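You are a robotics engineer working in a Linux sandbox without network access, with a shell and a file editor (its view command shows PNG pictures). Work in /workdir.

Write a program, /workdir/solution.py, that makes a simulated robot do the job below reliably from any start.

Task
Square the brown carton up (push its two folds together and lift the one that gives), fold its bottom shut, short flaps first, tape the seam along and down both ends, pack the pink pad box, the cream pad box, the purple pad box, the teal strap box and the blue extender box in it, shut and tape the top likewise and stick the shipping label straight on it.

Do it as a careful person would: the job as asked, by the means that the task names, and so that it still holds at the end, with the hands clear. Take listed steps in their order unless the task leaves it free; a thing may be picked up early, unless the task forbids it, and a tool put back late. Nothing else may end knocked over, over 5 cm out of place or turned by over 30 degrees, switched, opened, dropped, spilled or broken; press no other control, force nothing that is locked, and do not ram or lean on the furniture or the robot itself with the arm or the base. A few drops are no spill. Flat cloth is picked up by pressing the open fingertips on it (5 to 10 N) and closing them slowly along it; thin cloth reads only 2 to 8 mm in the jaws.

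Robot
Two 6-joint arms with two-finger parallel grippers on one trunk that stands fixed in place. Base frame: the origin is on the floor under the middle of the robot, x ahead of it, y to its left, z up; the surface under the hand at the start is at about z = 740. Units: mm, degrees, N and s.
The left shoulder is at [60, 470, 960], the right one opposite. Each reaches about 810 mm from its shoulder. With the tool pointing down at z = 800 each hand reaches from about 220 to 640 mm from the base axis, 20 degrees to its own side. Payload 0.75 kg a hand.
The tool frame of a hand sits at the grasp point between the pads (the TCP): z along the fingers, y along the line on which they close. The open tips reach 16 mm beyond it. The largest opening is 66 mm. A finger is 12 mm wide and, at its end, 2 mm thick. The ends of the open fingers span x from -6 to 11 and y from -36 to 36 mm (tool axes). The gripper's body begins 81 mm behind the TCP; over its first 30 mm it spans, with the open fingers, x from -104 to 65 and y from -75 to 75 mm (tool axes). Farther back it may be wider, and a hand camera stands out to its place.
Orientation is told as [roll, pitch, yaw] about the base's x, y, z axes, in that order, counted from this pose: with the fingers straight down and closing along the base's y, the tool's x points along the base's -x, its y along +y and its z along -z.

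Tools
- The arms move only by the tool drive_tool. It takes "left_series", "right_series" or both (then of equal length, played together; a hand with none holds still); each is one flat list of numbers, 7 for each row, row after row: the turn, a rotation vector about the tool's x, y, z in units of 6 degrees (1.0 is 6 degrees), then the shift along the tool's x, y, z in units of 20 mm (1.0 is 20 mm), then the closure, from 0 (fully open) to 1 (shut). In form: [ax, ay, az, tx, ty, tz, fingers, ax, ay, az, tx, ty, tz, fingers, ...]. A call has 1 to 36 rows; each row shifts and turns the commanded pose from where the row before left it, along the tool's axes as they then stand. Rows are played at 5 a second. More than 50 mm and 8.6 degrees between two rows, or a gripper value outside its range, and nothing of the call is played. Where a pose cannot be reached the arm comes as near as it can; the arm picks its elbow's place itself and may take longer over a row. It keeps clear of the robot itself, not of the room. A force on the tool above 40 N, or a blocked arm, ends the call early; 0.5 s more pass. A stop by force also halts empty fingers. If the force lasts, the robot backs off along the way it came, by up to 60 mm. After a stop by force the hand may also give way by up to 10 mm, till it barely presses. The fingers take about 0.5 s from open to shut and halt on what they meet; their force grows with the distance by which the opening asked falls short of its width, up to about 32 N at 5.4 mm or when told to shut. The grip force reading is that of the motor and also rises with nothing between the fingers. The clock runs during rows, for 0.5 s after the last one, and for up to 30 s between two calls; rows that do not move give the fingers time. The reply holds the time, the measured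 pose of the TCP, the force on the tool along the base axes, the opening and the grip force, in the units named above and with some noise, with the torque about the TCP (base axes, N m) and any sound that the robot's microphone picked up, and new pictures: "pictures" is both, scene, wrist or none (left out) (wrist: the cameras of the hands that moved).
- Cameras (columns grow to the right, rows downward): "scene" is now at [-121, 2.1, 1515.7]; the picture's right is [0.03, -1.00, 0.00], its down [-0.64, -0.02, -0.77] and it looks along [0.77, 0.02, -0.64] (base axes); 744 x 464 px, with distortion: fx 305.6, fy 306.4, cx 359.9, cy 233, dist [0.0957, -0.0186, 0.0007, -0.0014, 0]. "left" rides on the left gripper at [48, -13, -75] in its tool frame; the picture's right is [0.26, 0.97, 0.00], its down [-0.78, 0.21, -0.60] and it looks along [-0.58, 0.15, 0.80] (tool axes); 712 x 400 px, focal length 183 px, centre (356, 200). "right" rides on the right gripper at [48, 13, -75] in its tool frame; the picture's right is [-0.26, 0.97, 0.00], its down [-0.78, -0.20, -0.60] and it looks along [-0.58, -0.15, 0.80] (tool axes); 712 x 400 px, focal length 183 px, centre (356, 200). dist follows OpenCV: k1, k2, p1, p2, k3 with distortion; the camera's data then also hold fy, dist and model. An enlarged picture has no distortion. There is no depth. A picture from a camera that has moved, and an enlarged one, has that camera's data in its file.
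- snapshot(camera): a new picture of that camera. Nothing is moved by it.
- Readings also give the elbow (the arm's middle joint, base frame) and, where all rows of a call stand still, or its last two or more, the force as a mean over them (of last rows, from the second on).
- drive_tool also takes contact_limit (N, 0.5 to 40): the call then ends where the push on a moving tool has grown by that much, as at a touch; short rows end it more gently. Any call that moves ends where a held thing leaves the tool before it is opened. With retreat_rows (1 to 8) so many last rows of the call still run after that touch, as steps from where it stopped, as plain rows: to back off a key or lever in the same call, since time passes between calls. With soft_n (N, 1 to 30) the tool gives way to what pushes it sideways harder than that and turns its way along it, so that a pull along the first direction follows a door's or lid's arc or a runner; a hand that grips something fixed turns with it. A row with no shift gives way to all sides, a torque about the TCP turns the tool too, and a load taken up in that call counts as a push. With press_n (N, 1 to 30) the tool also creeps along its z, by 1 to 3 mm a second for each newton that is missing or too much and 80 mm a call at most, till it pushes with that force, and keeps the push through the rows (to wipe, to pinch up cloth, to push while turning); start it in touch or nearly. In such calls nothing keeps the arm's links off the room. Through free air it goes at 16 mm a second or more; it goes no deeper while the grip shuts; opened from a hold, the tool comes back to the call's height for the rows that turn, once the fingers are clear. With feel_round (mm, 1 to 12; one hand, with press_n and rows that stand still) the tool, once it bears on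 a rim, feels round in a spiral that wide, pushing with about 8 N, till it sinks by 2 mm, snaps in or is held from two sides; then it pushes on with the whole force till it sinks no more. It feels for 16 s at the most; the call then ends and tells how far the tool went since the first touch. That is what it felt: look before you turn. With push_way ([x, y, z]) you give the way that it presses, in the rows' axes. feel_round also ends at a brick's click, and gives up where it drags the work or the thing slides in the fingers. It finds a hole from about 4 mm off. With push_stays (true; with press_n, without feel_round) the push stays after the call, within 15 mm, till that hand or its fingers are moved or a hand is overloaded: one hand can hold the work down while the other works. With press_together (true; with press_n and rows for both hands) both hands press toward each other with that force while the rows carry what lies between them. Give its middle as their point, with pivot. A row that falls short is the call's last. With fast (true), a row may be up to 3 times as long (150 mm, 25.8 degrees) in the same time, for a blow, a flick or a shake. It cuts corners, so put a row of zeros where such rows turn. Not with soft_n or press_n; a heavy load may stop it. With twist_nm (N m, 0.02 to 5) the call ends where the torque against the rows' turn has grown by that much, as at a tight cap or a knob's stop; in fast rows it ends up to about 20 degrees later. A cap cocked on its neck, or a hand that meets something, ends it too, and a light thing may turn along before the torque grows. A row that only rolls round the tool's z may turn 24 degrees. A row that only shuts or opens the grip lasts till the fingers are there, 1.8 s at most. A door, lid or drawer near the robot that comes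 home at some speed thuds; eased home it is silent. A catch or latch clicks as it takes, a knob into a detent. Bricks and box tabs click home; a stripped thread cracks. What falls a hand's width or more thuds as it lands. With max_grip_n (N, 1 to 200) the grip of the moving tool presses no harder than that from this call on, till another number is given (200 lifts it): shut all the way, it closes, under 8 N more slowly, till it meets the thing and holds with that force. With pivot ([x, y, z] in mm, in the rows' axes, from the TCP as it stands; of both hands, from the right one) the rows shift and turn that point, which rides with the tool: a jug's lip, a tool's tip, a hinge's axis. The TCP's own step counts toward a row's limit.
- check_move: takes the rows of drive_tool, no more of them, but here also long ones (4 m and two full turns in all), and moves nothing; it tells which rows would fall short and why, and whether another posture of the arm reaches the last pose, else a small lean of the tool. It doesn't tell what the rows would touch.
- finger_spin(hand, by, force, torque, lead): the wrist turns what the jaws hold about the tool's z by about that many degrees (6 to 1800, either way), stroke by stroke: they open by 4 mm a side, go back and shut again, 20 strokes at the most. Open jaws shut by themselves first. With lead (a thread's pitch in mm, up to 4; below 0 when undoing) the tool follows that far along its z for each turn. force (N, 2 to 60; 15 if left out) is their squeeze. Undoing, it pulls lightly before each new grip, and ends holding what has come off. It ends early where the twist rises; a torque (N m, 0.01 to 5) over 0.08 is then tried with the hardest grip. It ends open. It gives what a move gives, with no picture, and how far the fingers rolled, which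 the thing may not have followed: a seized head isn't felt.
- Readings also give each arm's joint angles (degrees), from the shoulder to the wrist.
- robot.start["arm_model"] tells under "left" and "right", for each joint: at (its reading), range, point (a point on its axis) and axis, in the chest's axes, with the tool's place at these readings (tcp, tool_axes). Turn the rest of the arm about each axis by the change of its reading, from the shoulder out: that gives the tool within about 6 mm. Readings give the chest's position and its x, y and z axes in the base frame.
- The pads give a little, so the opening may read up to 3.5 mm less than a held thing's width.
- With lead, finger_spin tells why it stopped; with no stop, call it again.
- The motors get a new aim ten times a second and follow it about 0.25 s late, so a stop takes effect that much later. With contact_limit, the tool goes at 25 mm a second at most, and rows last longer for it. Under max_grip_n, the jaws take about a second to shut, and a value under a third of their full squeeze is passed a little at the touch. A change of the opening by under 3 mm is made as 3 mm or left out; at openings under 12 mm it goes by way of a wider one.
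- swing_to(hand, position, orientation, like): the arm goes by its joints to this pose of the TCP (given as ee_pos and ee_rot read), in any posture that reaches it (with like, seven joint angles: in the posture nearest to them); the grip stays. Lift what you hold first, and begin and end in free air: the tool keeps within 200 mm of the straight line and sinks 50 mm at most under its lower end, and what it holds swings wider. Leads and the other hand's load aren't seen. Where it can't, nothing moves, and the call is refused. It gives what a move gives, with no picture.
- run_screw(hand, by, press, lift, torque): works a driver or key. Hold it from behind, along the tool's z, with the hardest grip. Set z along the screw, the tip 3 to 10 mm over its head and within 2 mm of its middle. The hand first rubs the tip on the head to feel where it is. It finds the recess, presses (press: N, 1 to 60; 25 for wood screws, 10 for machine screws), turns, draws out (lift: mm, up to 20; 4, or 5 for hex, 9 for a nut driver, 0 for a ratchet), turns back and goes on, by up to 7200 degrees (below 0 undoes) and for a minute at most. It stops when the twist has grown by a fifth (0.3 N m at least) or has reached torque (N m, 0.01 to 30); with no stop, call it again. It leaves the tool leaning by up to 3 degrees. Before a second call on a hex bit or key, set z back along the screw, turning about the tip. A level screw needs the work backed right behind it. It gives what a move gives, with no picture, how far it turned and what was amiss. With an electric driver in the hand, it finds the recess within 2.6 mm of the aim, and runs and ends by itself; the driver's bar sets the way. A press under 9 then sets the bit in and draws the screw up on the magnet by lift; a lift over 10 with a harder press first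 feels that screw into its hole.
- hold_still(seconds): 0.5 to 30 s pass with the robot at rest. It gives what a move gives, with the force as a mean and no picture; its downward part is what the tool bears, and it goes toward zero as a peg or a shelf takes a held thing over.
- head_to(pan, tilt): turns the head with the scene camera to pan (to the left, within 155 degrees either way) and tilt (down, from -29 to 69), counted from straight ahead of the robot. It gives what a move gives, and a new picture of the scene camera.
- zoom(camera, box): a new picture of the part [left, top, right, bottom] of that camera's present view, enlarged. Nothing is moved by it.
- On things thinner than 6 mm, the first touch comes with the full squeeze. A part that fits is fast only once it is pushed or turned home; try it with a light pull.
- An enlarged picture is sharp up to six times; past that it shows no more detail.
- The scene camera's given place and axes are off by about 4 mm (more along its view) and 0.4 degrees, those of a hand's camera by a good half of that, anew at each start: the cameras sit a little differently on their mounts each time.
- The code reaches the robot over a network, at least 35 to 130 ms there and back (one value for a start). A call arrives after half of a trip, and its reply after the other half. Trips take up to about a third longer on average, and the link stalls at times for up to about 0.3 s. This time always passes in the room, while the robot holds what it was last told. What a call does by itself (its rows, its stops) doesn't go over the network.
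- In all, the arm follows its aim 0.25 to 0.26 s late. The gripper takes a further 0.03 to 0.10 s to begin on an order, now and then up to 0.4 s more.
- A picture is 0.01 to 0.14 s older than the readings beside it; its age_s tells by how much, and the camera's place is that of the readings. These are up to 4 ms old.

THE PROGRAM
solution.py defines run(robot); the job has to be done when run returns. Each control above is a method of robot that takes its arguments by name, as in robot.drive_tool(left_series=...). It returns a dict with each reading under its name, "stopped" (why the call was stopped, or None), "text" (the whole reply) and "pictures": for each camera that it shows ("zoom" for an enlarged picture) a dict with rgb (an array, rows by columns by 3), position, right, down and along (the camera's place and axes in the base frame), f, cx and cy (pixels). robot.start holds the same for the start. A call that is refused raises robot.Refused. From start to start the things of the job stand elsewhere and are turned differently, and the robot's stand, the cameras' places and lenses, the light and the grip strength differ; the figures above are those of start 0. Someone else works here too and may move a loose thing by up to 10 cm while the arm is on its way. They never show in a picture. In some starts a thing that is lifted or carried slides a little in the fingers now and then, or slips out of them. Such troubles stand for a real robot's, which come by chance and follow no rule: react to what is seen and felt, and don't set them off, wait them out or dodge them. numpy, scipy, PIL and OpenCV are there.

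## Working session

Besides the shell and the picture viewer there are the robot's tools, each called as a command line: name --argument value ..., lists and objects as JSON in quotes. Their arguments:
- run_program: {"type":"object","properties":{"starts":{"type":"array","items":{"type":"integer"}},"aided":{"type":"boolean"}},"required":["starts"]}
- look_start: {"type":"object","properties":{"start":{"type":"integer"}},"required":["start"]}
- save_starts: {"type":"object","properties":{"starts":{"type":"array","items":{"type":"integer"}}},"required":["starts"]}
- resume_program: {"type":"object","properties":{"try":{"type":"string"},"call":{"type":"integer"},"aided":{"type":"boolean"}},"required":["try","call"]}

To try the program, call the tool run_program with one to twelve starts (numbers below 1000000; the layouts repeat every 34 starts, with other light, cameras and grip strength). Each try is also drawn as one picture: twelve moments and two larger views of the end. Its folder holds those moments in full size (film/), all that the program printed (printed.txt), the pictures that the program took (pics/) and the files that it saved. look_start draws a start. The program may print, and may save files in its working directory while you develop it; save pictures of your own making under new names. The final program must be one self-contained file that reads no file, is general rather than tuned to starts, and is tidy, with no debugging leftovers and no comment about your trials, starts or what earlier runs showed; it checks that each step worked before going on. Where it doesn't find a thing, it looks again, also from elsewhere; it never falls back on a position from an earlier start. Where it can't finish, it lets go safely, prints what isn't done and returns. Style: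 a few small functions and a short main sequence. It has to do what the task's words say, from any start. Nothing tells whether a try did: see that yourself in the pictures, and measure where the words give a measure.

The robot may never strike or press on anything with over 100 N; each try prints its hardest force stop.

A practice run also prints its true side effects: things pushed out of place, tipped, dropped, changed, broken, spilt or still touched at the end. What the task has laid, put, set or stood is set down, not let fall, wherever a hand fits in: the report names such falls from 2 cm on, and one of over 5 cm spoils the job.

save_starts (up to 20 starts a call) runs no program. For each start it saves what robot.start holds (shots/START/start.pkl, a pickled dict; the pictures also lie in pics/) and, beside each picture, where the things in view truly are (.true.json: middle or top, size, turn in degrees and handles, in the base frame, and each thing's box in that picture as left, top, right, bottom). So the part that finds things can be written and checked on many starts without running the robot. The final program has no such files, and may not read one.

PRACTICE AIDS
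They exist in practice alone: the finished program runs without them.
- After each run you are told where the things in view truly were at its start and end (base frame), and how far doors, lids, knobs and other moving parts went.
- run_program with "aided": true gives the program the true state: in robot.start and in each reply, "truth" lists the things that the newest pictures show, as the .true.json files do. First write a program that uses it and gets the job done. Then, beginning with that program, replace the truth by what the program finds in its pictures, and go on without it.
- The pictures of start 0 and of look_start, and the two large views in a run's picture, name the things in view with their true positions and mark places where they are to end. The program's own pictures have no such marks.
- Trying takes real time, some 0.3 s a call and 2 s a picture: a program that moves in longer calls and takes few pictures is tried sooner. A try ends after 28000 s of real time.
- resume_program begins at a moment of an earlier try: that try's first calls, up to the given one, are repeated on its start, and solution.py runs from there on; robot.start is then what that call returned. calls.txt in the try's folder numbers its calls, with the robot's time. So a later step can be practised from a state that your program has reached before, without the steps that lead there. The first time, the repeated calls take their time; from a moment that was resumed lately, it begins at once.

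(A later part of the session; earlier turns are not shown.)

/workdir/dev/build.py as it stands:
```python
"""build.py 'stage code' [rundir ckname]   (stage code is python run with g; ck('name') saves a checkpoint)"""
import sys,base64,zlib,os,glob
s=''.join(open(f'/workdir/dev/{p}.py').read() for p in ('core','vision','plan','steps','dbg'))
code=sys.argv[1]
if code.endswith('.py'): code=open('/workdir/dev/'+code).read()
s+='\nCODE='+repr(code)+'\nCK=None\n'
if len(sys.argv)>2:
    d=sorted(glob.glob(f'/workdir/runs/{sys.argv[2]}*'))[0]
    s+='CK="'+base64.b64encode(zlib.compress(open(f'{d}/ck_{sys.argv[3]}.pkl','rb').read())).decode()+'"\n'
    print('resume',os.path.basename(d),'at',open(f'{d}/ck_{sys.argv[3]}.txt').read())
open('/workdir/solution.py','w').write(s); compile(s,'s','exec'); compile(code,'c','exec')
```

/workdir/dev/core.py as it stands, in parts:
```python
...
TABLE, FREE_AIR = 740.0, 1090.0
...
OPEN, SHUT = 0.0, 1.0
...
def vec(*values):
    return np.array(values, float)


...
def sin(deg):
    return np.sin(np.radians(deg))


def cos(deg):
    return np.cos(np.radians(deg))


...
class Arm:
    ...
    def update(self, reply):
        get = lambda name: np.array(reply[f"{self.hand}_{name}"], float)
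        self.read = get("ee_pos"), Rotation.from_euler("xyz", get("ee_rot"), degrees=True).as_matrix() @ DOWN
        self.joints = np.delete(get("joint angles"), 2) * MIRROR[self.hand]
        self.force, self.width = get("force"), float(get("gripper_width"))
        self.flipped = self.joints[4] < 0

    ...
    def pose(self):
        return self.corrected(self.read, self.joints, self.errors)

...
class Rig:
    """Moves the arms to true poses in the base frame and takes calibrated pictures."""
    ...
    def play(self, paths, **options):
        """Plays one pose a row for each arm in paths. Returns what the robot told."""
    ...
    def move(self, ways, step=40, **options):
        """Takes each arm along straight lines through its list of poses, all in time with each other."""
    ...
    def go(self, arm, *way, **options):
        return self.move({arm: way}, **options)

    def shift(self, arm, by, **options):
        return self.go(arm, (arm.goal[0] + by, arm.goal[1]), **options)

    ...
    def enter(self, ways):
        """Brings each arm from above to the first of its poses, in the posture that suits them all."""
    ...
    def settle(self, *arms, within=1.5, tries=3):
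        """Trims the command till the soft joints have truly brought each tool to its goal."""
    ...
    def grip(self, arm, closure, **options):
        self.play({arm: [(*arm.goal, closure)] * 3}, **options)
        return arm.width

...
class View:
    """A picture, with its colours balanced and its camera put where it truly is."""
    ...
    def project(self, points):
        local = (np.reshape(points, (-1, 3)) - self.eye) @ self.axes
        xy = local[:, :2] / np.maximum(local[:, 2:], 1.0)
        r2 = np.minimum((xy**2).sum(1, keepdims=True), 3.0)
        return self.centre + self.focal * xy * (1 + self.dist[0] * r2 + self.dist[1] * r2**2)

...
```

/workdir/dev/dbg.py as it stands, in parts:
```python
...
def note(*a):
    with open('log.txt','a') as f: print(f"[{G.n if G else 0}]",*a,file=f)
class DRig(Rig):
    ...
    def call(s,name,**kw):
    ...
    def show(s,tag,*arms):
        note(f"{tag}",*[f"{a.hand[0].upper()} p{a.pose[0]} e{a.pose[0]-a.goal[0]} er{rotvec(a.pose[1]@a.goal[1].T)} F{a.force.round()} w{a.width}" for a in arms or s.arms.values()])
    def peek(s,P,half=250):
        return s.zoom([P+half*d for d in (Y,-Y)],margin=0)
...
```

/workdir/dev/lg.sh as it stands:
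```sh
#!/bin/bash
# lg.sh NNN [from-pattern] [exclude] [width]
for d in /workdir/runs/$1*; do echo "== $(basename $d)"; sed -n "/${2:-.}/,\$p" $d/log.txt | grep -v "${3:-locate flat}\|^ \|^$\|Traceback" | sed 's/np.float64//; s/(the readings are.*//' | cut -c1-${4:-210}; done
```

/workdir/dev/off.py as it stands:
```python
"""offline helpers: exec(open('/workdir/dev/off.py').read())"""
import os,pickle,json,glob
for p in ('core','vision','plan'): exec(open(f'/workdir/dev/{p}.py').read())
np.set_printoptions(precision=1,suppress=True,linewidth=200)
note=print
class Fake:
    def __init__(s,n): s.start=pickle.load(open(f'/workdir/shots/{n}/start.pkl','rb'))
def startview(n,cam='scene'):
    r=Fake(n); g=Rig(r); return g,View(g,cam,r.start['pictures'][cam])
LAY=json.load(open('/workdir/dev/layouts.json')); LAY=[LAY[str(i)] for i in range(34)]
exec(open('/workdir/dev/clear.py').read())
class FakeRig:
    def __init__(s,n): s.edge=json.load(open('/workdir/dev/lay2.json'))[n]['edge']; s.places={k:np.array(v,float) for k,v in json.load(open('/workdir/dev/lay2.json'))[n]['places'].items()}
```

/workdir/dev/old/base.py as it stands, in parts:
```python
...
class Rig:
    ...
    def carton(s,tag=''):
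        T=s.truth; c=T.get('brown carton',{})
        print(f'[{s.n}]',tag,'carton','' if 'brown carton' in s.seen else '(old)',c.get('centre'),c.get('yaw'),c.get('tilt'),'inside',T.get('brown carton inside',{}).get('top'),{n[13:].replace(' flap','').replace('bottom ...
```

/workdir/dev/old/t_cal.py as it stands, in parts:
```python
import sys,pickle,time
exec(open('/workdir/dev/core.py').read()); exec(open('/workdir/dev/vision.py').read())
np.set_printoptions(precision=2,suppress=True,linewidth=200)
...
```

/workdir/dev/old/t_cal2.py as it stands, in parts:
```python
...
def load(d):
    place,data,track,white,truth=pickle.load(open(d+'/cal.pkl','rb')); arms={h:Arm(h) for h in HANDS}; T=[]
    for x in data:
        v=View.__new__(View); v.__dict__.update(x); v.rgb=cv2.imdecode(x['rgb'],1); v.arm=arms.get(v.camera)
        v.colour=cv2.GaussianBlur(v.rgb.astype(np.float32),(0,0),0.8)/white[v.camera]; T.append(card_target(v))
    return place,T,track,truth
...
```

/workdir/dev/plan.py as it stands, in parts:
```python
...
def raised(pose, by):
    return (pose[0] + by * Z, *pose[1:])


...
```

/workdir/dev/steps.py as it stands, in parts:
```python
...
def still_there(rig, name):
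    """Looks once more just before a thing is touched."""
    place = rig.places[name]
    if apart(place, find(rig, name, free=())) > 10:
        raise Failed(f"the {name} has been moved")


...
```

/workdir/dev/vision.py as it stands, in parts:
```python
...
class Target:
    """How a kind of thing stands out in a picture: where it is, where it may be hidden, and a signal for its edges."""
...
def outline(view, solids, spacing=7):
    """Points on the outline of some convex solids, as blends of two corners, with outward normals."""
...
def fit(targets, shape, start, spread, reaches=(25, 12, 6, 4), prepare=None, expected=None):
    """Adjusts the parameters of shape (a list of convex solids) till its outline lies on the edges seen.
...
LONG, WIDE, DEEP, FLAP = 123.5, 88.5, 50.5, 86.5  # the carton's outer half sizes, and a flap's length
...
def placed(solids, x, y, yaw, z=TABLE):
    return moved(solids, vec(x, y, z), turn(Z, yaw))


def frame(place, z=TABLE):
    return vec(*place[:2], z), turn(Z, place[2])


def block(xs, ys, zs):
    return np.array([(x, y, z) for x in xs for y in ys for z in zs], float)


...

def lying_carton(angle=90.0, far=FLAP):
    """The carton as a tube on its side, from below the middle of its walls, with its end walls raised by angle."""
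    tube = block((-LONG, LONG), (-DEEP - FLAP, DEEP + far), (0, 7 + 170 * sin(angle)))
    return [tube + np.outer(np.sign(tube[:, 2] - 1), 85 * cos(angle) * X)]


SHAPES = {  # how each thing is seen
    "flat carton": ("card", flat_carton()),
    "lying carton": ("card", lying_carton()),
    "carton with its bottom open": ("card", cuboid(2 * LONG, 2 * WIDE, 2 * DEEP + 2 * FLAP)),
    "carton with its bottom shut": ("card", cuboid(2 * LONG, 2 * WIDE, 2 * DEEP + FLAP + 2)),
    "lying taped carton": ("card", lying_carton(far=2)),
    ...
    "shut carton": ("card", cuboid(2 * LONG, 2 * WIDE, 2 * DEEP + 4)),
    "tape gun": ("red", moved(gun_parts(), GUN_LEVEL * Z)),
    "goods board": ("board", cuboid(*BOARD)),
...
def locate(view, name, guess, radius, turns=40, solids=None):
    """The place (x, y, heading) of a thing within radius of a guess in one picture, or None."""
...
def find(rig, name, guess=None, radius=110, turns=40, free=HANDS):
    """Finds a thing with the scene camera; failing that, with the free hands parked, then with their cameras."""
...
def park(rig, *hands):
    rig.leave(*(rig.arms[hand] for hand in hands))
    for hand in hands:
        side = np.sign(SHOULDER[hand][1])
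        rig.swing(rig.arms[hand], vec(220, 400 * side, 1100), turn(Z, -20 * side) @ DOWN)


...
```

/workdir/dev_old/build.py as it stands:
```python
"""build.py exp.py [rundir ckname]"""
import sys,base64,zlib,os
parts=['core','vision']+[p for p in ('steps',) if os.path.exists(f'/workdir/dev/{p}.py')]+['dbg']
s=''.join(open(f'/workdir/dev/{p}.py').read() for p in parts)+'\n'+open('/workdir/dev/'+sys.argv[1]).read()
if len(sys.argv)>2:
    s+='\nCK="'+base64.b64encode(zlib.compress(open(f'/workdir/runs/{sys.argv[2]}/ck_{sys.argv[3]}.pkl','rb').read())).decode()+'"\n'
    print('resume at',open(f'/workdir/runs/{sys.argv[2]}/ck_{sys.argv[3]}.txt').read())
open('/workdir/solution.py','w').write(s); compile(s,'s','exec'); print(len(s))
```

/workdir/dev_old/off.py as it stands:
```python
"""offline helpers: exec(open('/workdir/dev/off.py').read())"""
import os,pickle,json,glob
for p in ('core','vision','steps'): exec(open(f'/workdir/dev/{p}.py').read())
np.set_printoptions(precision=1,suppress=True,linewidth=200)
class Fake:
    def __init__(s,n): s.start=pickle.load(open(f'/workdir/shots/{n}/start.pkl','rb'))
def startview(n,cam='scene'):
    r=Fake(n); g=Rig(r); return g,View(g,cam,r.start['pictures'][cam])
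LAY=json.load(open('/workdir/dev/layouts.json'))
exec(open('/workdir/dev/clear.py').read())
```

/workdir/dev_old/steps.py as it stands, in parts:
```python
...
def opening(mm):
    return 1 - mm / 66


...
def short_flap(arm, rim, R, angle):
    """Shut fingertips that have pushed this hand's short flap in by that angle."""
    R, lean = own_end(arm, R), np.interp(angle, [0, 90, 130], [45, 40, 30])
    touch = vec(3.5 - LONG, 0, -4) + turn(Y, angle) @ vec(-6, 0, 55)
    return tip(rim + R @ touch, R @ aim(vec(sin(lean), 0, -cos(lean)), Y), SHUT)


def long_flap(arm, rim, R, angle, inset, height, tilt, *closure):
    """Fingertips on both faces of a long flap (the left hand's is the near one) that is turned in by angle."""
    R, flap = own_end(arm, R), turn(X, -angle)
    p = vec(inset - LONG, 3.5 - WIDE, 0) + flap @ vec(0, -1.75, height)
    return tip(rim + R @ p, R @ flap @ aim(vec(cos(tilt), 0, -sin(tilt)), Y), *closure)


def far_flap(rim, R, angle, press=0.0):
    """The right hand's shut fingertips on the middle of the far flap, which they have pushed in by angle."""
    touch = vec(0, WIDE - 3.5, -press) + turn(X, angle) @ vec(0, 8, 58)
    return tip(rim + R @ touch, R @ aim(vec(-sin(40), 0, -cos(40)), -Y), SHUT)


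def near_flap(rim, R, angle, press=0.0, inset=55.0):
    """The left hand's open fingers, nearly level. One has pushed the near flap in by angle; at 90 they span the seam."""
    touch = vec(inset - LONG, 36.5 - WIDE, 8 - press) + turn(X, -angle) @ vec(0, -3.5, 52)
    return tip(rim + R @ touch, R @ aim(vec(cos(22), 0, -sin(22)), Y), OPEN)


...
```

View /workdir/view/a.png

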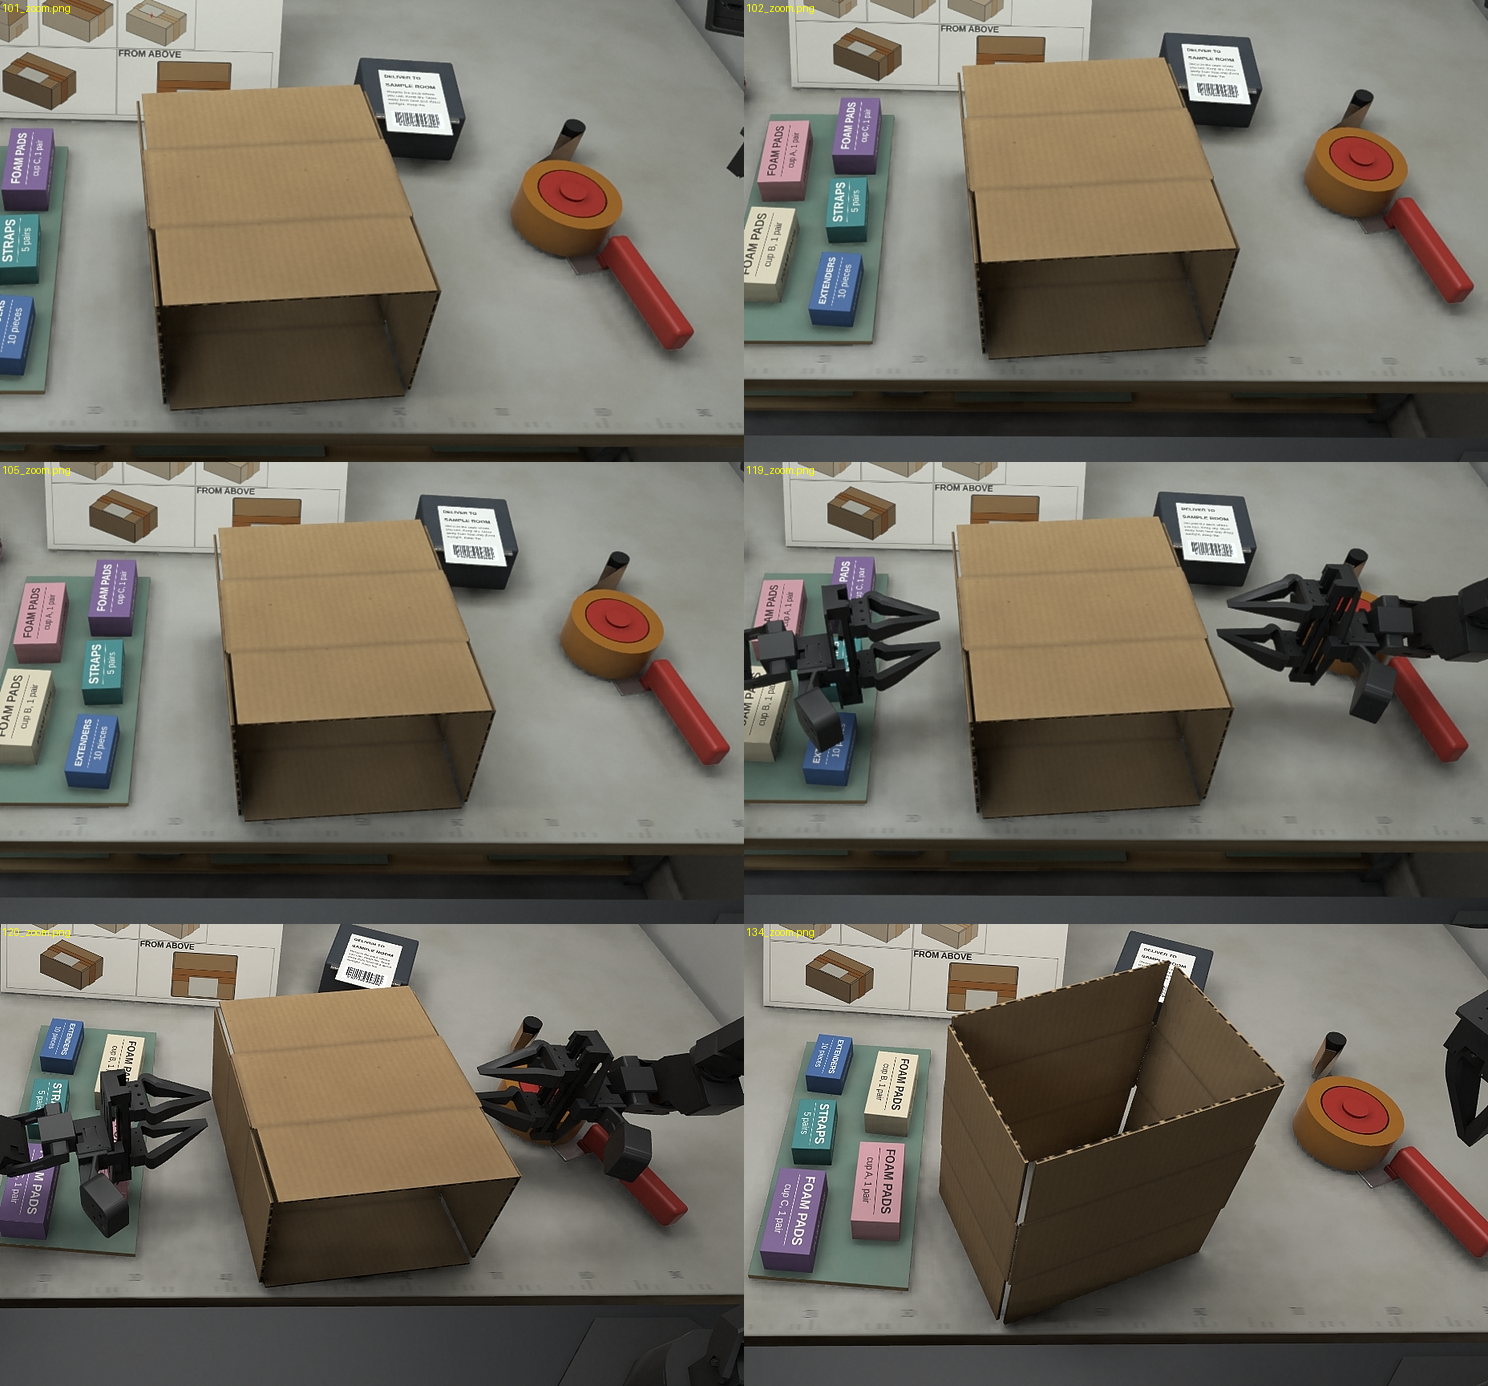

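```bash
cd /workdir; python3 - <<'EOF'
s=open('dev/vision.py').read()
old=s[s.index('def lying_carton('):s.index('SHAPES = {')]
s=s.replace(old,'''def carton(under, over):
    """The squared carton on the table, from below the middle of its walls, with flaps that stand out by so much below and above."""
    def ring(inset, low, high):
        return np.vstack([block((inset - 120, 120 - inset), (-WIDE, WIDE), (low, high)),
                          block((-LONG, LONG), (inset - 85, 85 - inset), (low + 4, high - 4))])
    return [ring(0, under, under + 2 * DEEP), ring(3.5, 0, under + 2 * DEEP + over)]


def lying_carton(angle=90.0, far=FLAP):
    """The carton as a tube on its side, with its end walls raised by angle."""
    def laid(x, y, z):
        inner = np.clip(y, -85, 85)
        return x + inner * cos(angle), z - FLAP - DEEP, 3.5 + (inner + 85) * sin(angle) + y - inner
    return [np.column_stack(laid(*solid.T)) for solid in carton(FLAP, far)]


''')
old=s[s.index('    "carton with its bottom open": ('):s.index('    "tape gun": ("red"')]
s=s.replace(old,'''    "carton with its bottom open": ("card", carton(FLAP, FLAP)),
    "carton with its bottom shut": ("card", carton(FLAP, 3.5)),
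    "lying taped carton": ("card", lying_carton(far=3.5)),
    "carton with its top open": ("card", carton(3.5, FLAP)),
    "shut carton": ("card", carton(3.5, 3.5)),
''')
open('dev/vision.py','w').write(s)
open('dev/off.py','a').write('''
def state(g): return ''
def loadview(run,pic,ck='cal',ckrun=None):
    d=pickle.load(open(f'/workdir/runs/{ckrun or run}/ck_{ck}.pkl','rb'))[0]
    g=Rig(Fake(0)); g.scene_errors=d['scene_errors']; g.white=d['white']; g.places=d['places']; g.edge=d['edge']
    j=json.load(open(f'/workdir/runs/{run}/pics/{pic}.json')); j['rgb']=cv2.imread(f'/workdir/runs/{run}/pics/{pic}.png')[:,:,::-1].copy()
    return g,j
def draw(view,solids,name='/workdir/view/a.png'):
    im=np.ascontiguousarray(view.rgb[:,:,::-1]); im=cv2.resize(im,None,fx=2,fy=2); b,n=outline(view,solids)
    for p in view.project(b@np.vstack(solids)): cv2.circle(im,tuple(int(c) for c in np.round((p+.5)*2-.5)),1,(0,255,0),-1)
    cv2.imwrite(name,im)
''')
EOF
cat runs/049_start21/pics/134_zoom.json | head -c 600; cat > /tmp/a.py <<'EOF'
exec(open('/workdir/dev/off.py').read())
g,j=loadview('049_start21','134_zoom')
j.update(position=j.get('position',j.get('pos')))
v=View(g,'scene',j)
p=locate(v,'carton with its bottom open',vec(360,-180,-70),60)
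print('true 363.5 -183.5 -70')
draw(v,placed(SHAPES['carton with its bottom open'][1],*p))
t=Target(v,'card')
f=lambda v: placed([s*vec(1+v[3]/123,1+v[4]/88,1+v[5]/274) for s in carton(FLAP,FLAP)],*v[:3])
print(fit([t],f,[*p,0,0,0],[8,8,5,5,5,5]))
EOF
python3 /tmp/a.py
```

```text
{"position": [-124.8, -0.1, 1508.3], "right": [-0.0006, -1.0, 0.0], "down": [-0.7063, 0.0004, -0.7079], "along": [0.7079, -0.0004, -0.7063], "f": 783.4, "cx": 164.7, "cy": 118.4, "age_s": 0.031}  locate carton with its bottom open scene [ 370.2 -180.8  -69.4] score 0.83 match 0.95
true 363.5 -183.5 -70
(array([ 368.4, -180.3,  -69.7,   -1. ,   -1.5,    2.2]), [np.float64(0.954248366013072)])
```

View /workdir/view/a.png

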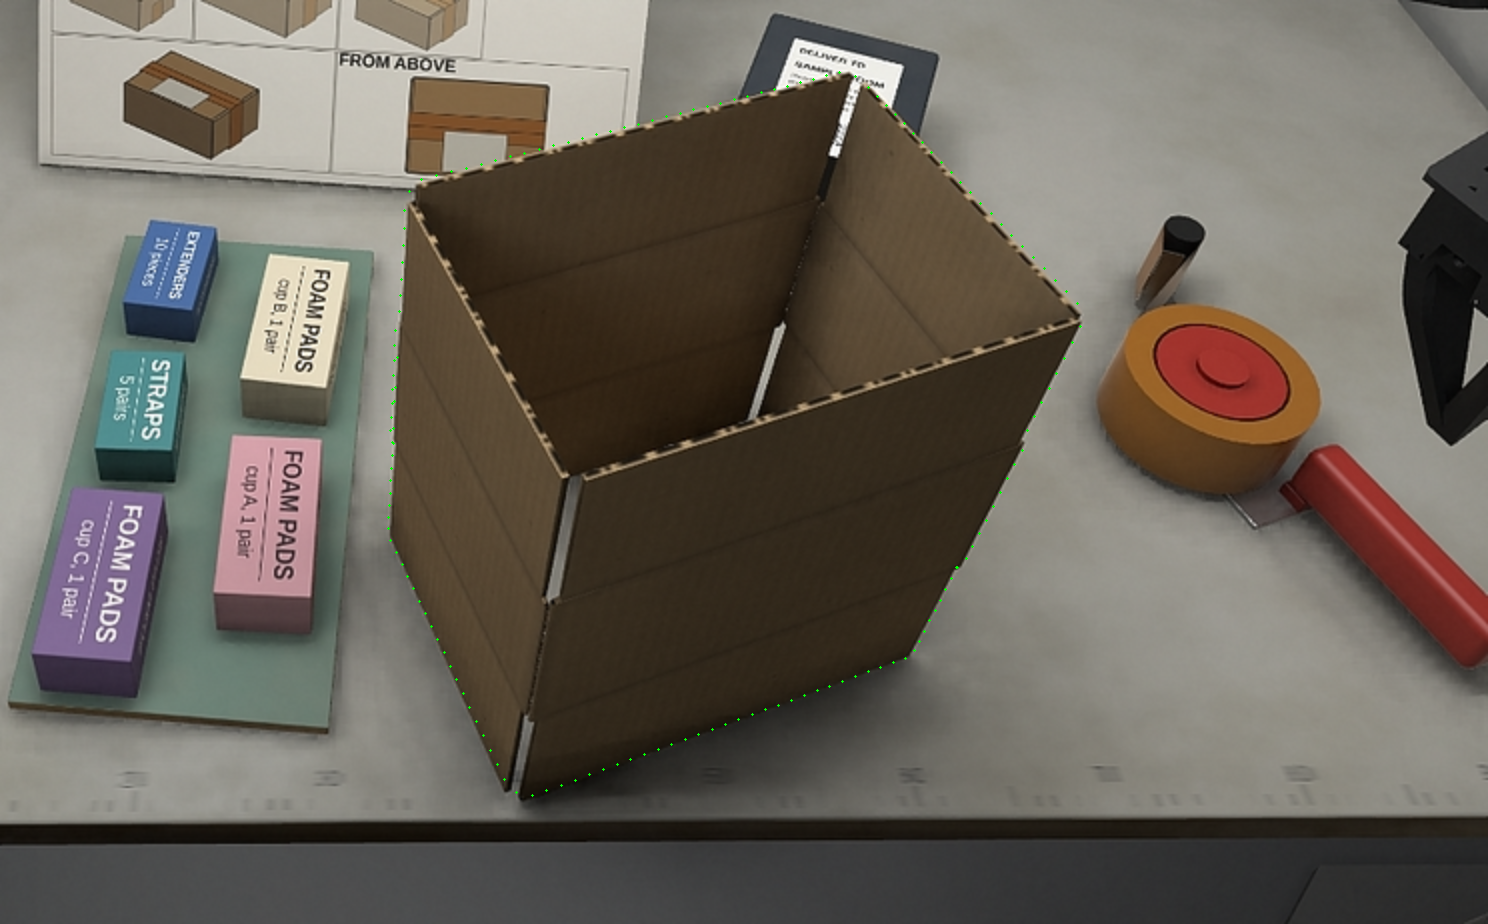

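```bash
cd /workdir; cat >> dev/steps.py <<'EOF'


# ---------------------------------------------------------------- folding and taping

def fold_flaps(rig, name, height):
    """Folds in the short flaps, then the long ones, and leaves the left hand holding these down."""
    left, right = arms = rig.left, rig.right
    rim, R = frame(find(rig, name), TABLE + height)
    both = lambda *poses: {arm: [pose(arm.hand) for pose in poses] for arm in arms}
    short = lambda angle: lambda hand: short_flap(hand, rim, R, angle)
    long = lambda angle, up, *closure: lambda hand: long_flap(hand, rim, R, angle, 40, up, *closure)
    ways = both(short(-25), short(105), long(0, 110), long(0, 0), long(50, 0))
    ways[left] += [near_flap(rim, R, 0), near_flap(rim, R, 90)]
    ways[right] += [far_flap(rim, R, 0), far_flap(rim, R, 90)]
    rig.enter(ways)
    still_there(rig, name)
    rig.play(both(*map(short, range(-20, 106, 8))))
    rig.call("hold_still", seconds=5)
    note("  short " + state(rig))
    rig.move(both(short(30), lambda hand: (*raised(short(30)(hand), 70)[:2], OPEN), long(0, 110), long(0, 50)), step=20)
    note("  astride " + state(rig))
    rig.move(both(long(0, 50, opening(16)), long(0, 0)), step=8)
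    rig.settle(left, right, within=2.5)
    note("  low " + state(rig))
    rig.play(both(*[long(0, 0, SHUT)] * 3, *(long(angle, 0) for angle in range(0, 51, 5))))
    rig.call("hold_still", seconds=2)
    rig.show("rolled " + state(rig))
    rig.peek(rim)
    rig.go(right, long_flap("right", rim, R, 30, 40, 0))
    rig.grip(right, opening(20))
    rig.go(right, long_flap("right", rim, R, 30, -25, 30), (*raised(long_flap("right", rim, R, 30, -25, 30), 90)[:2], SHUT),
           raised(far_flap(rim, R, 5), 60), far_flap(rim, R, 5), step=20)
    note("  behind " + state(rig))
    rig.go(right, *(far_flap(rim, R, angle) for angle in range(12, 91, 6)), far_flap(rim, R, 90, 18), step=7)
    note("  far " + state(rig))
    rig.peek(rim)
    rig.go(left, long_flap("left", rim, R, 30, 40, 0))
    rig.grip(left, opening(20))
    rig.go(left, long_flap("left", rim, R, 30, -25, 30), near_flap(rim, R, 0, 0, -25), near_flap(rim, R, 0), step=15)
    note("  round " + state(rig))
    rig.go(left, *(near_flap(rim, R, angle) for angle in range(6, 91, 6)), near_flap(rim, R, 90, 38), step=7)
    rig.shift(right, 60 * Z)
    park(rig, "right")
    rig.show("held " + state(rig))
    return rim, R
EOF
python3 dev/build.py "calibrate(g); survey(g); ck('cal'); square_up(g); ck('sq'); turn_bottom_up(g); ck('up'); fold_flaps(g,'carton with its bottom open',2*DEEP+FLAP); find(g,'carton with its bottom shut',g.places['carton with its bottom open'],free=()); ck('held')"
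```

```text
(no output)
```

run_program --starts '[32,16,5]' --aided true

```text
start 32: the program ran to its end; ended at 67 s after 66 calls; force stops 1, the hardest at 48 N; side effects: none; picture: runs/053_start32/film.png
truly, at the start (base frame, mm): brown carton middle [432.0, -159.0, 742.0], turned -114.0 degrees; pink pad box middle [515.0, 173.0, 767.0], turned 2.0 degrees; brown carton inside top [392.0, -140.0, 828.0], turned -114.0 degrees; cream pad box middle [370.0, 173.0, 767.0], turned -3.0 degrees; purple pad box middle [560.0, 87.0, 767.0], turned 0.0 degrees; teal strap box middle [437.0, 87.0, 764.0], turned 3.0 degrees; blue extender box middle [325.0, 87.0, 764.0], turned -4.0 degrees; shipping label middle [698.0, -383.0, 815.0], turned -75.0 degrees; brown carton back wall middle [362.0, -313.0, 752.0], turned to 178.0 degrees (shut 90.0, open 0.0); brown carton back bottom flap middle [277.0, -275.0, 752.0], turned to 0.0 degrees (shut 90.0, open 0.0); brown carton left wall middle [447.0, -127.0, 749.0], turned to 2.0 degrees (shut 90.0, open 0.0); brown carton back top flap middle [448.0, -352.0, 752.0], turned to 0.0 degrees (shut 90.0, open 0.0); brown carton front bottom flap middle [347.0, -120.0, 742.0], turned to 0.0 degrees (shut 90.0, open 0.0); brown carton left bottom flap middle [365.0, -90.0, 749.0], turned to 0.0 degrees (shut 90.0, open 0.0); brown carton front top flap middle [518.0, -197.0, 742.0], turned to 0.0 degrees (shut 90.0, open 0.0); brown carton left top flap middle [529.0, -164.0, 749.0], turned to 0.0 degrees (shut 90.0, open 0.0)
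truly, at the end (base frame, mm): brown carton middle [407.0, -131.0, 742.0], turned -115.0 degrees; pink pad box middle [515.0, 173.0, 767.0], turned 2.0 degrees; brown carton inside top [366.0, -112.0, 828.0], turned -115.0 degrees; cream pad box middle [370.0, 173.0, 767.0], turned -3.0 degrees; purple pad box middle [560.0, 87.0, 767.0], turned 0.0 degrees; teal strap box middle [437.0, 87.0, 764.0], turned 3.0 degrees; blue extender box middle [325.0, 87.0, 764.0], turned -4.0 degrees; shipping label middle [698.0, -383.0, 815.0], turned -75.0 degrees; brown carton left wall middle [422.0, -99.0, 749.0], turned to 2.0 degrees (shut 90.0, open 0.0); brown carton right bottom flap middle [239.0, -279.0, 745.0], turned to -0.0 degrees (shut 90.0, open 0.0); brown carton left bottom flap middle [340.0, -61.0, 749.0], turned to 0.0 degrees (shut 90.0, open 0.0); brown carton back wall middle [335.0, -285.0, 752.0], turned to 178.0 degrees (shut 90.0, open 0.0); goods board middle [445.0, 130.0, 744.0], turned -90.0 degrees; brown carton right top flap middle [402.0, -355.0, 745.0], turned to -0.0 degrees (shut 90.0, open 0.0); brown carton left top flap middle [503.0, -137.0, 749.0], turned to 0.0 degrees (shut 90.0, open 0.0); brown carton back bottom flap middle [250.0, -245.0, 752.0], turned to 0.0 degrees (shut 90.0, open 0.0)
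truly, parts that move: brown carton back wall turns from 90 (shut) to 0 (open) degrees: 178 at the start, 178 to 178 on the way, 178 at the end; brown carton back bottom flap turns from 90 (shut) to 0 (open) degrees: 0 at the start, 0 to 0 on the way, 0 at the end; brown carton left wall turns from 90 (shut) to 0 (open) degrees: 2 at the start, 2 to 2 on the way, 2 at the end; brown carton back top flap turns from 90 (shut) to 0 (open) degrees: 0 at the start, 0 to 0 on the way, 0 at the end; brown carton front bottom flap turns from 90 (shut) to 0 (open) degrees: 0 at the start, 0 to 0.1 on the way, 0.1 at the end; brown carton left bottom flap turns from 90 (shut) to 0 (open) degrees: 0 at the start, 0 to 0 on the way, 0 at the end; brown carton front top flap turns from 90 (shut) to 0 (open) degrees: 0 at the start, 0 to 0 on the way, 0 at the end; brown carton left top flap turns from 90 (shut) to 0 (open) degrees: 0 at the start, 0 to 0 on the way, 0 at the end
EXC Failed('a move was cut short: stopped in row 4 (right hand): the force on the tool passed its limit at 48 N (the readings are from after the stop); the commanded pose is now the measured one')

start 16: the program ran to its end; ended at 210 s after 133 calls; force stops 0; side effects: order carton back bottom is still touched; picture: runs/053_start16/film.png
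truly, at the start (base frame, mm): brown carton middle [368.0, 72.0, 742.0], turned -81.0 degrees; pink pad box middle [360.0, 280.0, 767.0], turned 177.0 degrees; brown carton inside top [324.0, 65.0, 828.0], turned -81.0 degrees; cream pad box middle [505.0, 267.0, 767.0], turned 172.0 degrees; purple pad box middle [323.0, 370.0, 767.0], turned 175.0 degrees; teal strap box middle [445.0, 359.0, 764.0], turned 178.0 degrees; blue extender box middle [557.0, 349.0, 764.0], turned 171.0 degrees; shipping label middle [607.0, -150.0, 815.0], turned -128.0 degrees; goods board middle [434.0, 317.0, 744.0], turned 85.0 degrees; brown carton back bottom flap middle [302.0, -110.0, 752.0], turned to 0.0 degrees (shut 90.0, open 0.0); brown carton front bottom flap middle [275.0, 58.0, 742.0], turned to 0.0 degrees (shut 90.0, open 0.0); brown carton back wall middle [395.0, -95.0, 752.0], turned to 178.0 degrees (shut 90.0, open 0.0); brown carton left bottom flap middle [273.0, 93.0, 749.0], turned to 0.0 degrees (shut 90.0, open 0.0); brown carton left wall middle [362.0, 107.0, 749.0], turned to 2.0 degrees (shut 90.0, open 0.0); brown carton back top flap middle [487.0, -80.0, 752.0], turned to 0.0 degrees (shut 90.0, open 0.0); brown carton front top flap middle [460.0, 87.0, 742.0], turned to 0.0 degrees (shut 90.0, open 0.0)
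truly, at the end (base frame, mm): brown carton middle [258.0, -164.0, 876.0], turned -71.0 degrees; pink pad box middle [360.0, 280.0, 767.0], turned 177.0 degrees; brown carton inside top [340.0, -136.0, 921.0], turned -71.0 degrees; cream pad box middle [505.0, 267.0, 767.0], turned 172.0 degrees; purple pad box middle [323.0, 370.0, 767.0], turned 175.0 degrees; teal strap box middle [445.0, 359.0, 764.0], turned 178.0 degrees; blue extender box middle [557.0, 349.0, 764.0], turned 171.0 degrees; shipping label middle [607.0, -150.0, 815.0], turned -128.0 degrees; brown carton back bottom flap middle [382.0, -123.0, 927.0], turned to 90.3 degrees (shut 90.0, open 0.0); brown carton back wall middle [423.0, -109.0, 876.0], turned to 90.3 degrees (shut 90.0, open 0.0); brown carton left bottom flap middle [315.0, -62.0, 923.0], turned to 90.0 degrees (shut 90.0, open 0.0); brown carton right bottom flap middle [366.0, -211.0, 923.0], turned to 90.0 degrees (shut 90.0, open 0.0); brown carton front bottom flap middle [276.0, -158.0, 966.0], turned to 25.3 degrees (shut 90.0, open 0.0); brown carton left wall middle [302.0, -21.0, 876.0], turned to 89.7 degrees (shut 90.0, open 0.0); brown carton back top flap middle [421.0, -110.0, 783.0], turned to 3.4 degrees (shut 90.0, open 0.0); brown carton left top flap middle [302.0, -21.0, 786.0], turned to -0.0 degrees (shut 90.0, open 0.0)
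truly, parts that move: brown carton back bottom flap turns from 90 (shut) to 0 (open) degrees: 0 at the start, -0.4 to 90.3 on the way, 90.3 at the end; brown carton front bottom flap turns from 90 (shut) to 0 (open) degrees: 0 at the start, -0.2 to 46.9 on the way, 25.3 at the end; brown carton back wall turns from 90 (shut) to 0 (open) degrees: 178 at the start, 45 to 178 on the way, 90.3 at the end; brown carton left bottom flap turns from 90 (shut) to 0 (open) degrees: 0 at the start, 0 to 101.4 on the way, 90 at the end; brown carton left wall turns from 90 (shut) to 0 (open) degrees: 2 at the start, 2 to 135 on the way, 89.7 at the end; brown carton back top flap turns from 90 (shut) to 0 (open) degrees: 0 at the start, 0 to 3.4 on the way, 3.4 at the end; brown carton front top flap turns from 90 (shut) to 0 (open) degrees: 0 at the start, -1.8 to 2.5 on the way, 2.5 at the end; brown carton right bottom flap turns from 90 (shut) to 0 (open) degrees: -0 at the start, -0 to 103.7 on the way, 90 at the end
EXC Failed('a move was cut short: out of reach')

start 5: the program ran to its end; ended at 208 s after 133 calls; force stops 1, the hardest at 40 N; side effects: order carton back bottom is still touched; order carton front bottom is still touched; picture: runs/053_start5/film.png
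truly, at the start (base frame, mm): brown carton middle [427.0, -69.0, 742.0], turned -77.0 degrees; pink pad box middle [396.0, 121.0, 767.0], turned -177.0 degrees; brown carton inside top [383.0, -79.0, 828.0], turned -77.0 degrees; cream pad box middle [541.0, 123.0, 767.0], turned 178.0 degrees; purple pad box middle [350.0, 206.0, 767.0], turned -179.0 degrees; teal strap box middle [473.0, 208.0, 764.0], turned -176.0 degrees; blue extender box middle [584.0, 210.0, 764.0], turned 177.0 degrees; shipping label middle [717.0, -289.0, 815.0], turned -70.0 degrees; goods board middle [465.0, 165.0, 744.0], turned 91.0 degrees; brown carton back bottom flap middle [372.0, -256.0, 752.0], turned to 0.0 degrees (shut 90.0, open 0.0); brown carton back wall middle [464.0, -235.0, 752.0], turned to 178.0 degrees (shut 90.0, open 0.0); brown carton front bottom flap middle [335.0, -90.0, 742.0], turned to 0.0 degrees (shut 90.0, open 0.0); brown carton left bottom flap middle [331.0, -55.0, 749.0], turned to 0.0 degrees (shut 90.0, open 0.0); brown carton left wall middle [419.0, -35.0, 749.0], turned to 2.0 degrees (shut 90.0, open 0.0); brown carton back top flap middle [555.0, -215.0, 752.0], turned to 0.0 degrees (shut 90.0, open 0.0); brown carton front top flap middle [518.0, -49.0, 742.0], turned to 0.0 degrees (shut 90.0, open 0.0)
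truly, at the end (base frame, mm): brown carton middle [290.0, -159.0, 912.0], turned -49.0 degrees; pink pad box middle [398.0, 123.0, 767.0], turned -178.0 degrees; brown carton inside top [341.0, -88.0, 955.0], turned -49.0 degrees; cream pad box middle [541.0, 124.0, 767.0], turned 178.0 degrees; purple pad box middle [350.0, 207.0, 767.0], turned -179.0 degrees; teal strap box middle [473.0, 209.0, 764.0], turned -176.0 degrees; blue extender box middle [585.0, 210.0, 764.0], turned 177.0 degrees; shipping label middle [717.0, -289.0, 815.0], turned -70.0 degrees; brown carton left bottom flap middle [294.0, -30.0, 919.0], turned to 90.5 degrees (shut 90.0, open 0.0); brown carton front bottom flap middle [289.0, -112.0, 984.0], turned to 48.2 degrees (shut 90.0, open 0.0); brown carton right bottom flap middle [382.0, -139.0, 991.0], turned to 88.8 degrees (shut 90.0, open 0.0); brown carton left wall middle [282.0, -17.0, 858.0], turned to 92.1 degrees (shut 90.0, open 0.0); brown carton right wall middle [424.0, -182.0, 969.0], turned to 92.1 degrees (shut 90.0, open 0.0); brown carton back bottom flap middle [389.0, -7.0, 998.0], turned to -5.1 degrees (shut 90.0, open 0.0); brown carton back wall middle [416.0, -40.0, 915.0], turned to 87.9 degrees (shut 90.0, open 0.0); brown carton left top flap middle [312.0, -47.0, 779.0], turned to 2.4 degrees (shut 90.0, open 0.0)
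truly, parts that move: brown carton back bottom flap turns from 90 (shut) to 0 (open) degrees: 0 at the start, -5.1 to 49.2 on the way, -5.1 at the end; brown carton back wall turns from 90 (shut) to 0 (open) degrees: 178 at the start, 45 to 178 on the way, 87.9 at the end; brown carton front bottom flap turns from 90 (shut) to 0 (open) degrees: 0 at the start, -1.5 to 48.8 on the way, 48.2 at the end; brown carton left bottom flap turns from 90 (shut) to 0 (open) degrees: 0 at the start, 0 to 96.6 on the way, 90.5 at the end; brown carton left wall turns from 90 (shut) to 0 (open) degrees: 2 at the start, 2 to 135 on the way, 92.1 at the end; brown carton back top flap turns from 90 (shut) to 0 (open) degrees: 0 at the start, 0 to 0 on the way, 0 at the end; brown carton front top flap turns from 90 (shut) to 0 (open) degrees: 0 at the start, -1.7 to 12.7 on the way, 12.7 at the end; brown carton left top flap turns from 90 (shut) to 0 (open) degrees: 0 at the start, 0 to 2.4 on the way, 2.4 at the end
EXC Failed('a move was cut short: stopped in row 21 (right hand): the force on the tool passed its limit at 40 N (the readings are from after the stop); the commanded pose is now the measured one')
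```

```bash
cd /workdir; dev/lg.sh 053 "CK cal" "locate flat\|best" 250
```

```text
== 053_start16
[48] CK cal t=39.2 C(old) [368.0, 72.0, 742.0] -81.0 tilt 0
[51]   opened [382.7 -11.7 -80.7  -0.2] score 0.92 match 0.93 | C [368.0, 72.0, 742.0] -81.0 tilt 0
[74] squeezed 16 1.1 C [355.0, 48.0, 742.0] -81.0 tilt 0 back.wall=178 left.wall=2 L p[318.7 171.9 758.5] e[ 0.2 -2.   7.6] er[-0.6 -0.1 -0. ] F[-14.  18.  25.] w0.0 R p[ 390.4 -246.9  757. ] e[  6.7 -15.   -1.2] er[-1.  -0.2 -1.1] F[-11. -23.  12.] 
[75]   lifted C [355.0, 46.0, 743.0] -82.0 tilt 0 back.wall=132 left.wall=48 381.8117846232828
[76]   upright C [371.0, -39.0, 746.0] -79.0 tilt 2 back.wall=83 left.wall=97
[79]   over C [366.0, -29.0, 742.0] -81.0 tilt 0 back.wall=45 left.wall=135
[87]   opened [364.2 -23.1 -81.4  92.5] score 0.88 match 0.88 | C [366.0, -28.0, 742.0] -81.0 tilt 0 back.wall=87 left.wall=93 right.wall=93
[87] CK sq t=116.0 C [366.0, -28.0, 742.0] -81.0 tilt 0 back.wall=87 left.wall=93 right.wall=93
[88]   locate lying carton scene [363.3 -19.7 -81.2] score 0.90 match 0.83
[96]   locate lying carton scene [363.2 -19.8 -81.2] score 0.89 match 0.84
[98]   down C [267.0, -160.0, 877.0] -62.0 tilt 90 back.wall=94 left.wall=86 right.wall=86
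[107]   locate carton with its bottom open scene [ 343.2 -123.4  -63.3] score 0.82 match 0.67
[107] CK up t=155.8 C [264.0, -157.0, 876.0] -63.0 tilt 90 right.wall=87
[108]   locate carton with its bottom open scene [ 343.4 -123.3  -63.2] score 0.83 match 0.68
[114]   locate carton with its bottom open scene [ 343.  -122.3  -63.3] score 0.79 match 0.75
[116]   short C [266.0, -160.0, 876.0] -63.0 tilt 90 back.wall=92 left.b=93 left.wall=88 right.b=100 right.wall=88
[117]   astride C [266.0, -160.0, 876.0] -63.0 tilt 90 back.wall=92 left.b=54 left.wall=88 right.b=58 right.wall=88
[121]   low C [267.0, -160.0, 876.0] -63.0 tilt 90 back.wall=92 left.b=101 left.wall=88 right.b=104 right.wall=88
[123] rolled C [273.0, -159.0, 876.0] -64.0 tilt 90 back.b=47 back.wall=90 front.b=46 left.b=93 left.wall=90 right.b=92 right.wall=90 L p[241.2 -71.  938.7] e[9.7 2.6 2.6] er[ 0.2 -1.2  1. ] F[ 2.  3. 11.] w4.9 R p[ 454.4 -174.   938.6] e[-0.8 -0.9  
[127]   behind C [265.0, -164.0, 876.0] -68.0 tilt 90 back.b=21 back.wall=92 front.b=47 left.b=90 left.wall=88 right.b=87
[128]   far C [257.0, -166.0, 876.0] -71.0 tilt 90 back.b=90 back.wall=91 front.b=47 left.b=90 left.wall=89 right.b=90
[132]   ! drive_tool ["left hand out of reach, approached as far as the arm can: row 8 (row 8: the arm can't take that pose from this posture; short by 13.0 mm and 3.0 degrees)"]
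[132] EXC .go(left, long_flap("left", rim, R, 30, -25, 30), near_flap(rim, R, 0, 0, -25), near_flap(rim, R, 0), step=15)
<run_path>.Failed: a move was cut short: out of reach
[132] at exc L p[211.8  -9.2 965.6] e[0. 0. 0.] er[0. 0. 0.] F[  5. -12.  -4.] w65.9 R p[ 379.7 -118.4  946.6] e[ 7.6  2.  16.8] er[ 2.3 -1.3 -1.1] F[ 6. -2. 25.] w0.0
[132] C [258.0, -164.0, 876.0] -71.0 tilt 90 back.b=90 back.t=3 back.wall=90 front.b=25 left.b=90 left.wall=90 right.b=90
== 053_start32
[45] CK cal t=35.7 C(old) [432.0, -159.0, 742.0] -114.0 tilt 0 back.wall=178
[48]   opened [ 406.9 -238.4 -114.3   -0.8] score 0.89 match 0.91 | C [432.0, -159.0, 742.0] -114.0 tilt 0 back.wall=178
[65]   ! drive_tool ['stopped in row 4 (right hand): the force on the tool passed its limit at 48 N 
[65] EXC  -2), step=4)
<run_path>.Failed: a move was cut short: stopped in row 4 (right hand): the force on the tool passed its limit at 48 N 
[65] at exc L p[457.9  -0.1 756.8] e[2.  0.1 6. ] er[-0.3 -0.2  0. ] F[-3.  3.  1.] w0.0 R p[ 271.9 -400.4  759. ] e[0. 0. 0.] er[0. 0. 0.] F[ -7. -12.  15.] w0.5
[65] C [407.0, -131.0, 742.0] -115.0 tilt 0 back.wall=178 left.wall=2
== 053_start5
[51] CK cal t=47.8 C [427.0, -69.0, 742.0] -77.0 tilt 0 left.wall=2
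[55]   opened [ 455.5 -156.7  -78.2   -0.1] score 0.93 match 0.86 | C [427.0, -69.0, 742.0] -77.0 tilt 0
[77] squeezed 16 3.5 C [376.0, -66.0, 742.0] -79.0 tilt 0 back.wall=178 left.wall=2 L p[344.9  56.5 757.2] e[ 1.5 -3.2  6.4] er[-0.2 -0.9 -0.8] F[-7. 11. 18.] w0.0 R p[ 422.1 -362.4  757.8] e[  6.7 -17.4  -0.4] er[-1.  -0.3 -1.6] F[ -8. -23.  10.] w0
[78]   lifted C [376.0, -68.0, 743.0] -80.0 tilt 0 back.wall=129 left.wall=51 381.48726501130824
[79]   upright C [394.0, -152.0, 746.0] -78.0 tilt 2 back.wall=82 left.wall=98
[82]   over C [386.0, -139.0, 742.0] -81.0 tilt 0 back.wall=45 left.wall=135
[90]   opened [ 390.  -134.3  -81.5   92.6] score 0.80 match 0.96 | C [386.0, -136.0, 742.0] -81.0 tilt 0 back.wall=87 right.wall=93
[90] CK sq t=121.8 C [386.0, -136.0, 742.0] -81.0 tilt 0 back.wall=87 right.wall=93
[91]   locate lying carton scene [ 390.6 -136.9  -81.4] score 0.87 match 0.72
[100]   locate lying carton scene [ 389.3 -132.   -81.7] score 0.87 match 0.65
[103]   down C [283.0, -158.0, 877.0] -61.0 tilt 90 back.wall=95 left.wall=85 right.wall=85
[112]   locate carton with its bottom open scene [ 362.7 -119.2  -61.7] score 0.85 match 0.58
[112] CK up t=163.8 C [280.0, -155.0, 876.0] -61.0 tilt 90 back.wall=94 right.wall=86
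[113]   locate carton with its bottom open scene [ 363.1 -120.   -61.7] score 0.86 match 0.64
[119]   locate carton with its bottom open scene [ 362.9 -119.7  -61.7] score 0.82 match 0.68
[121]   short C [280.0, -154.0, 876.0] -62.0 tilt 90 back.wall=92 left.b=90 left.wall=88 right.b=101 right.wall=88
[122]   astride C [280.0, -152.0, 876.0] -62.0 tilt 90 back.wall=92 left.b=52 left.wall=88 right.b=59 right.wall=88
[126]   low C [280.0, -152.0, 876.0] -62.0 tilt 90 back.wall=92 left.b=97 left.wall=88 right.b=103 right.wall=88
[128] rolled C [285.0, -151.0, 876.0] -61.0 tilt 90 back.b=49 back.wall=92 front.b=48 left.b=92 left.wall=88 right.b=92 right.wall=88 L p[259.2 -68.8 935.5] e[ 9.2  4.4 -0.6] er[-0.  -1.5  0.7] F[ 2. -0. 10.] w4.1 R p[ 475.4 -167.1  940.1] e[-0.8 -0.
[132]   ! drive_tool ['stopped in row 21 (right hand): the force on the tool passed its limit at 40 N 
[132] EXC p=20)
<run_path>.Failed: a move was cut short: stopped in row 21 (right hand): the force on the tool passed its limit at 40 N 
[132] at exc L p[236.6 -72.2 929.3] e[-13.4   0.9  -6.8] er[ 0.3 -1.3 -2.6] F[-1.  1.  1.] w4.8 R p[ 461.7 -101.3 1029.4] e[0. 0. 0.] er[0. 0. 0.] F[-10.  -6.  -4.] w5.5
[132] C [290.0, -159.0, 912.0] -49.0 tilt 88 back.b=-5 back.wall=88 front.b=48 front.t=13 left.b=90 left.wall=92 right.b=89
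```

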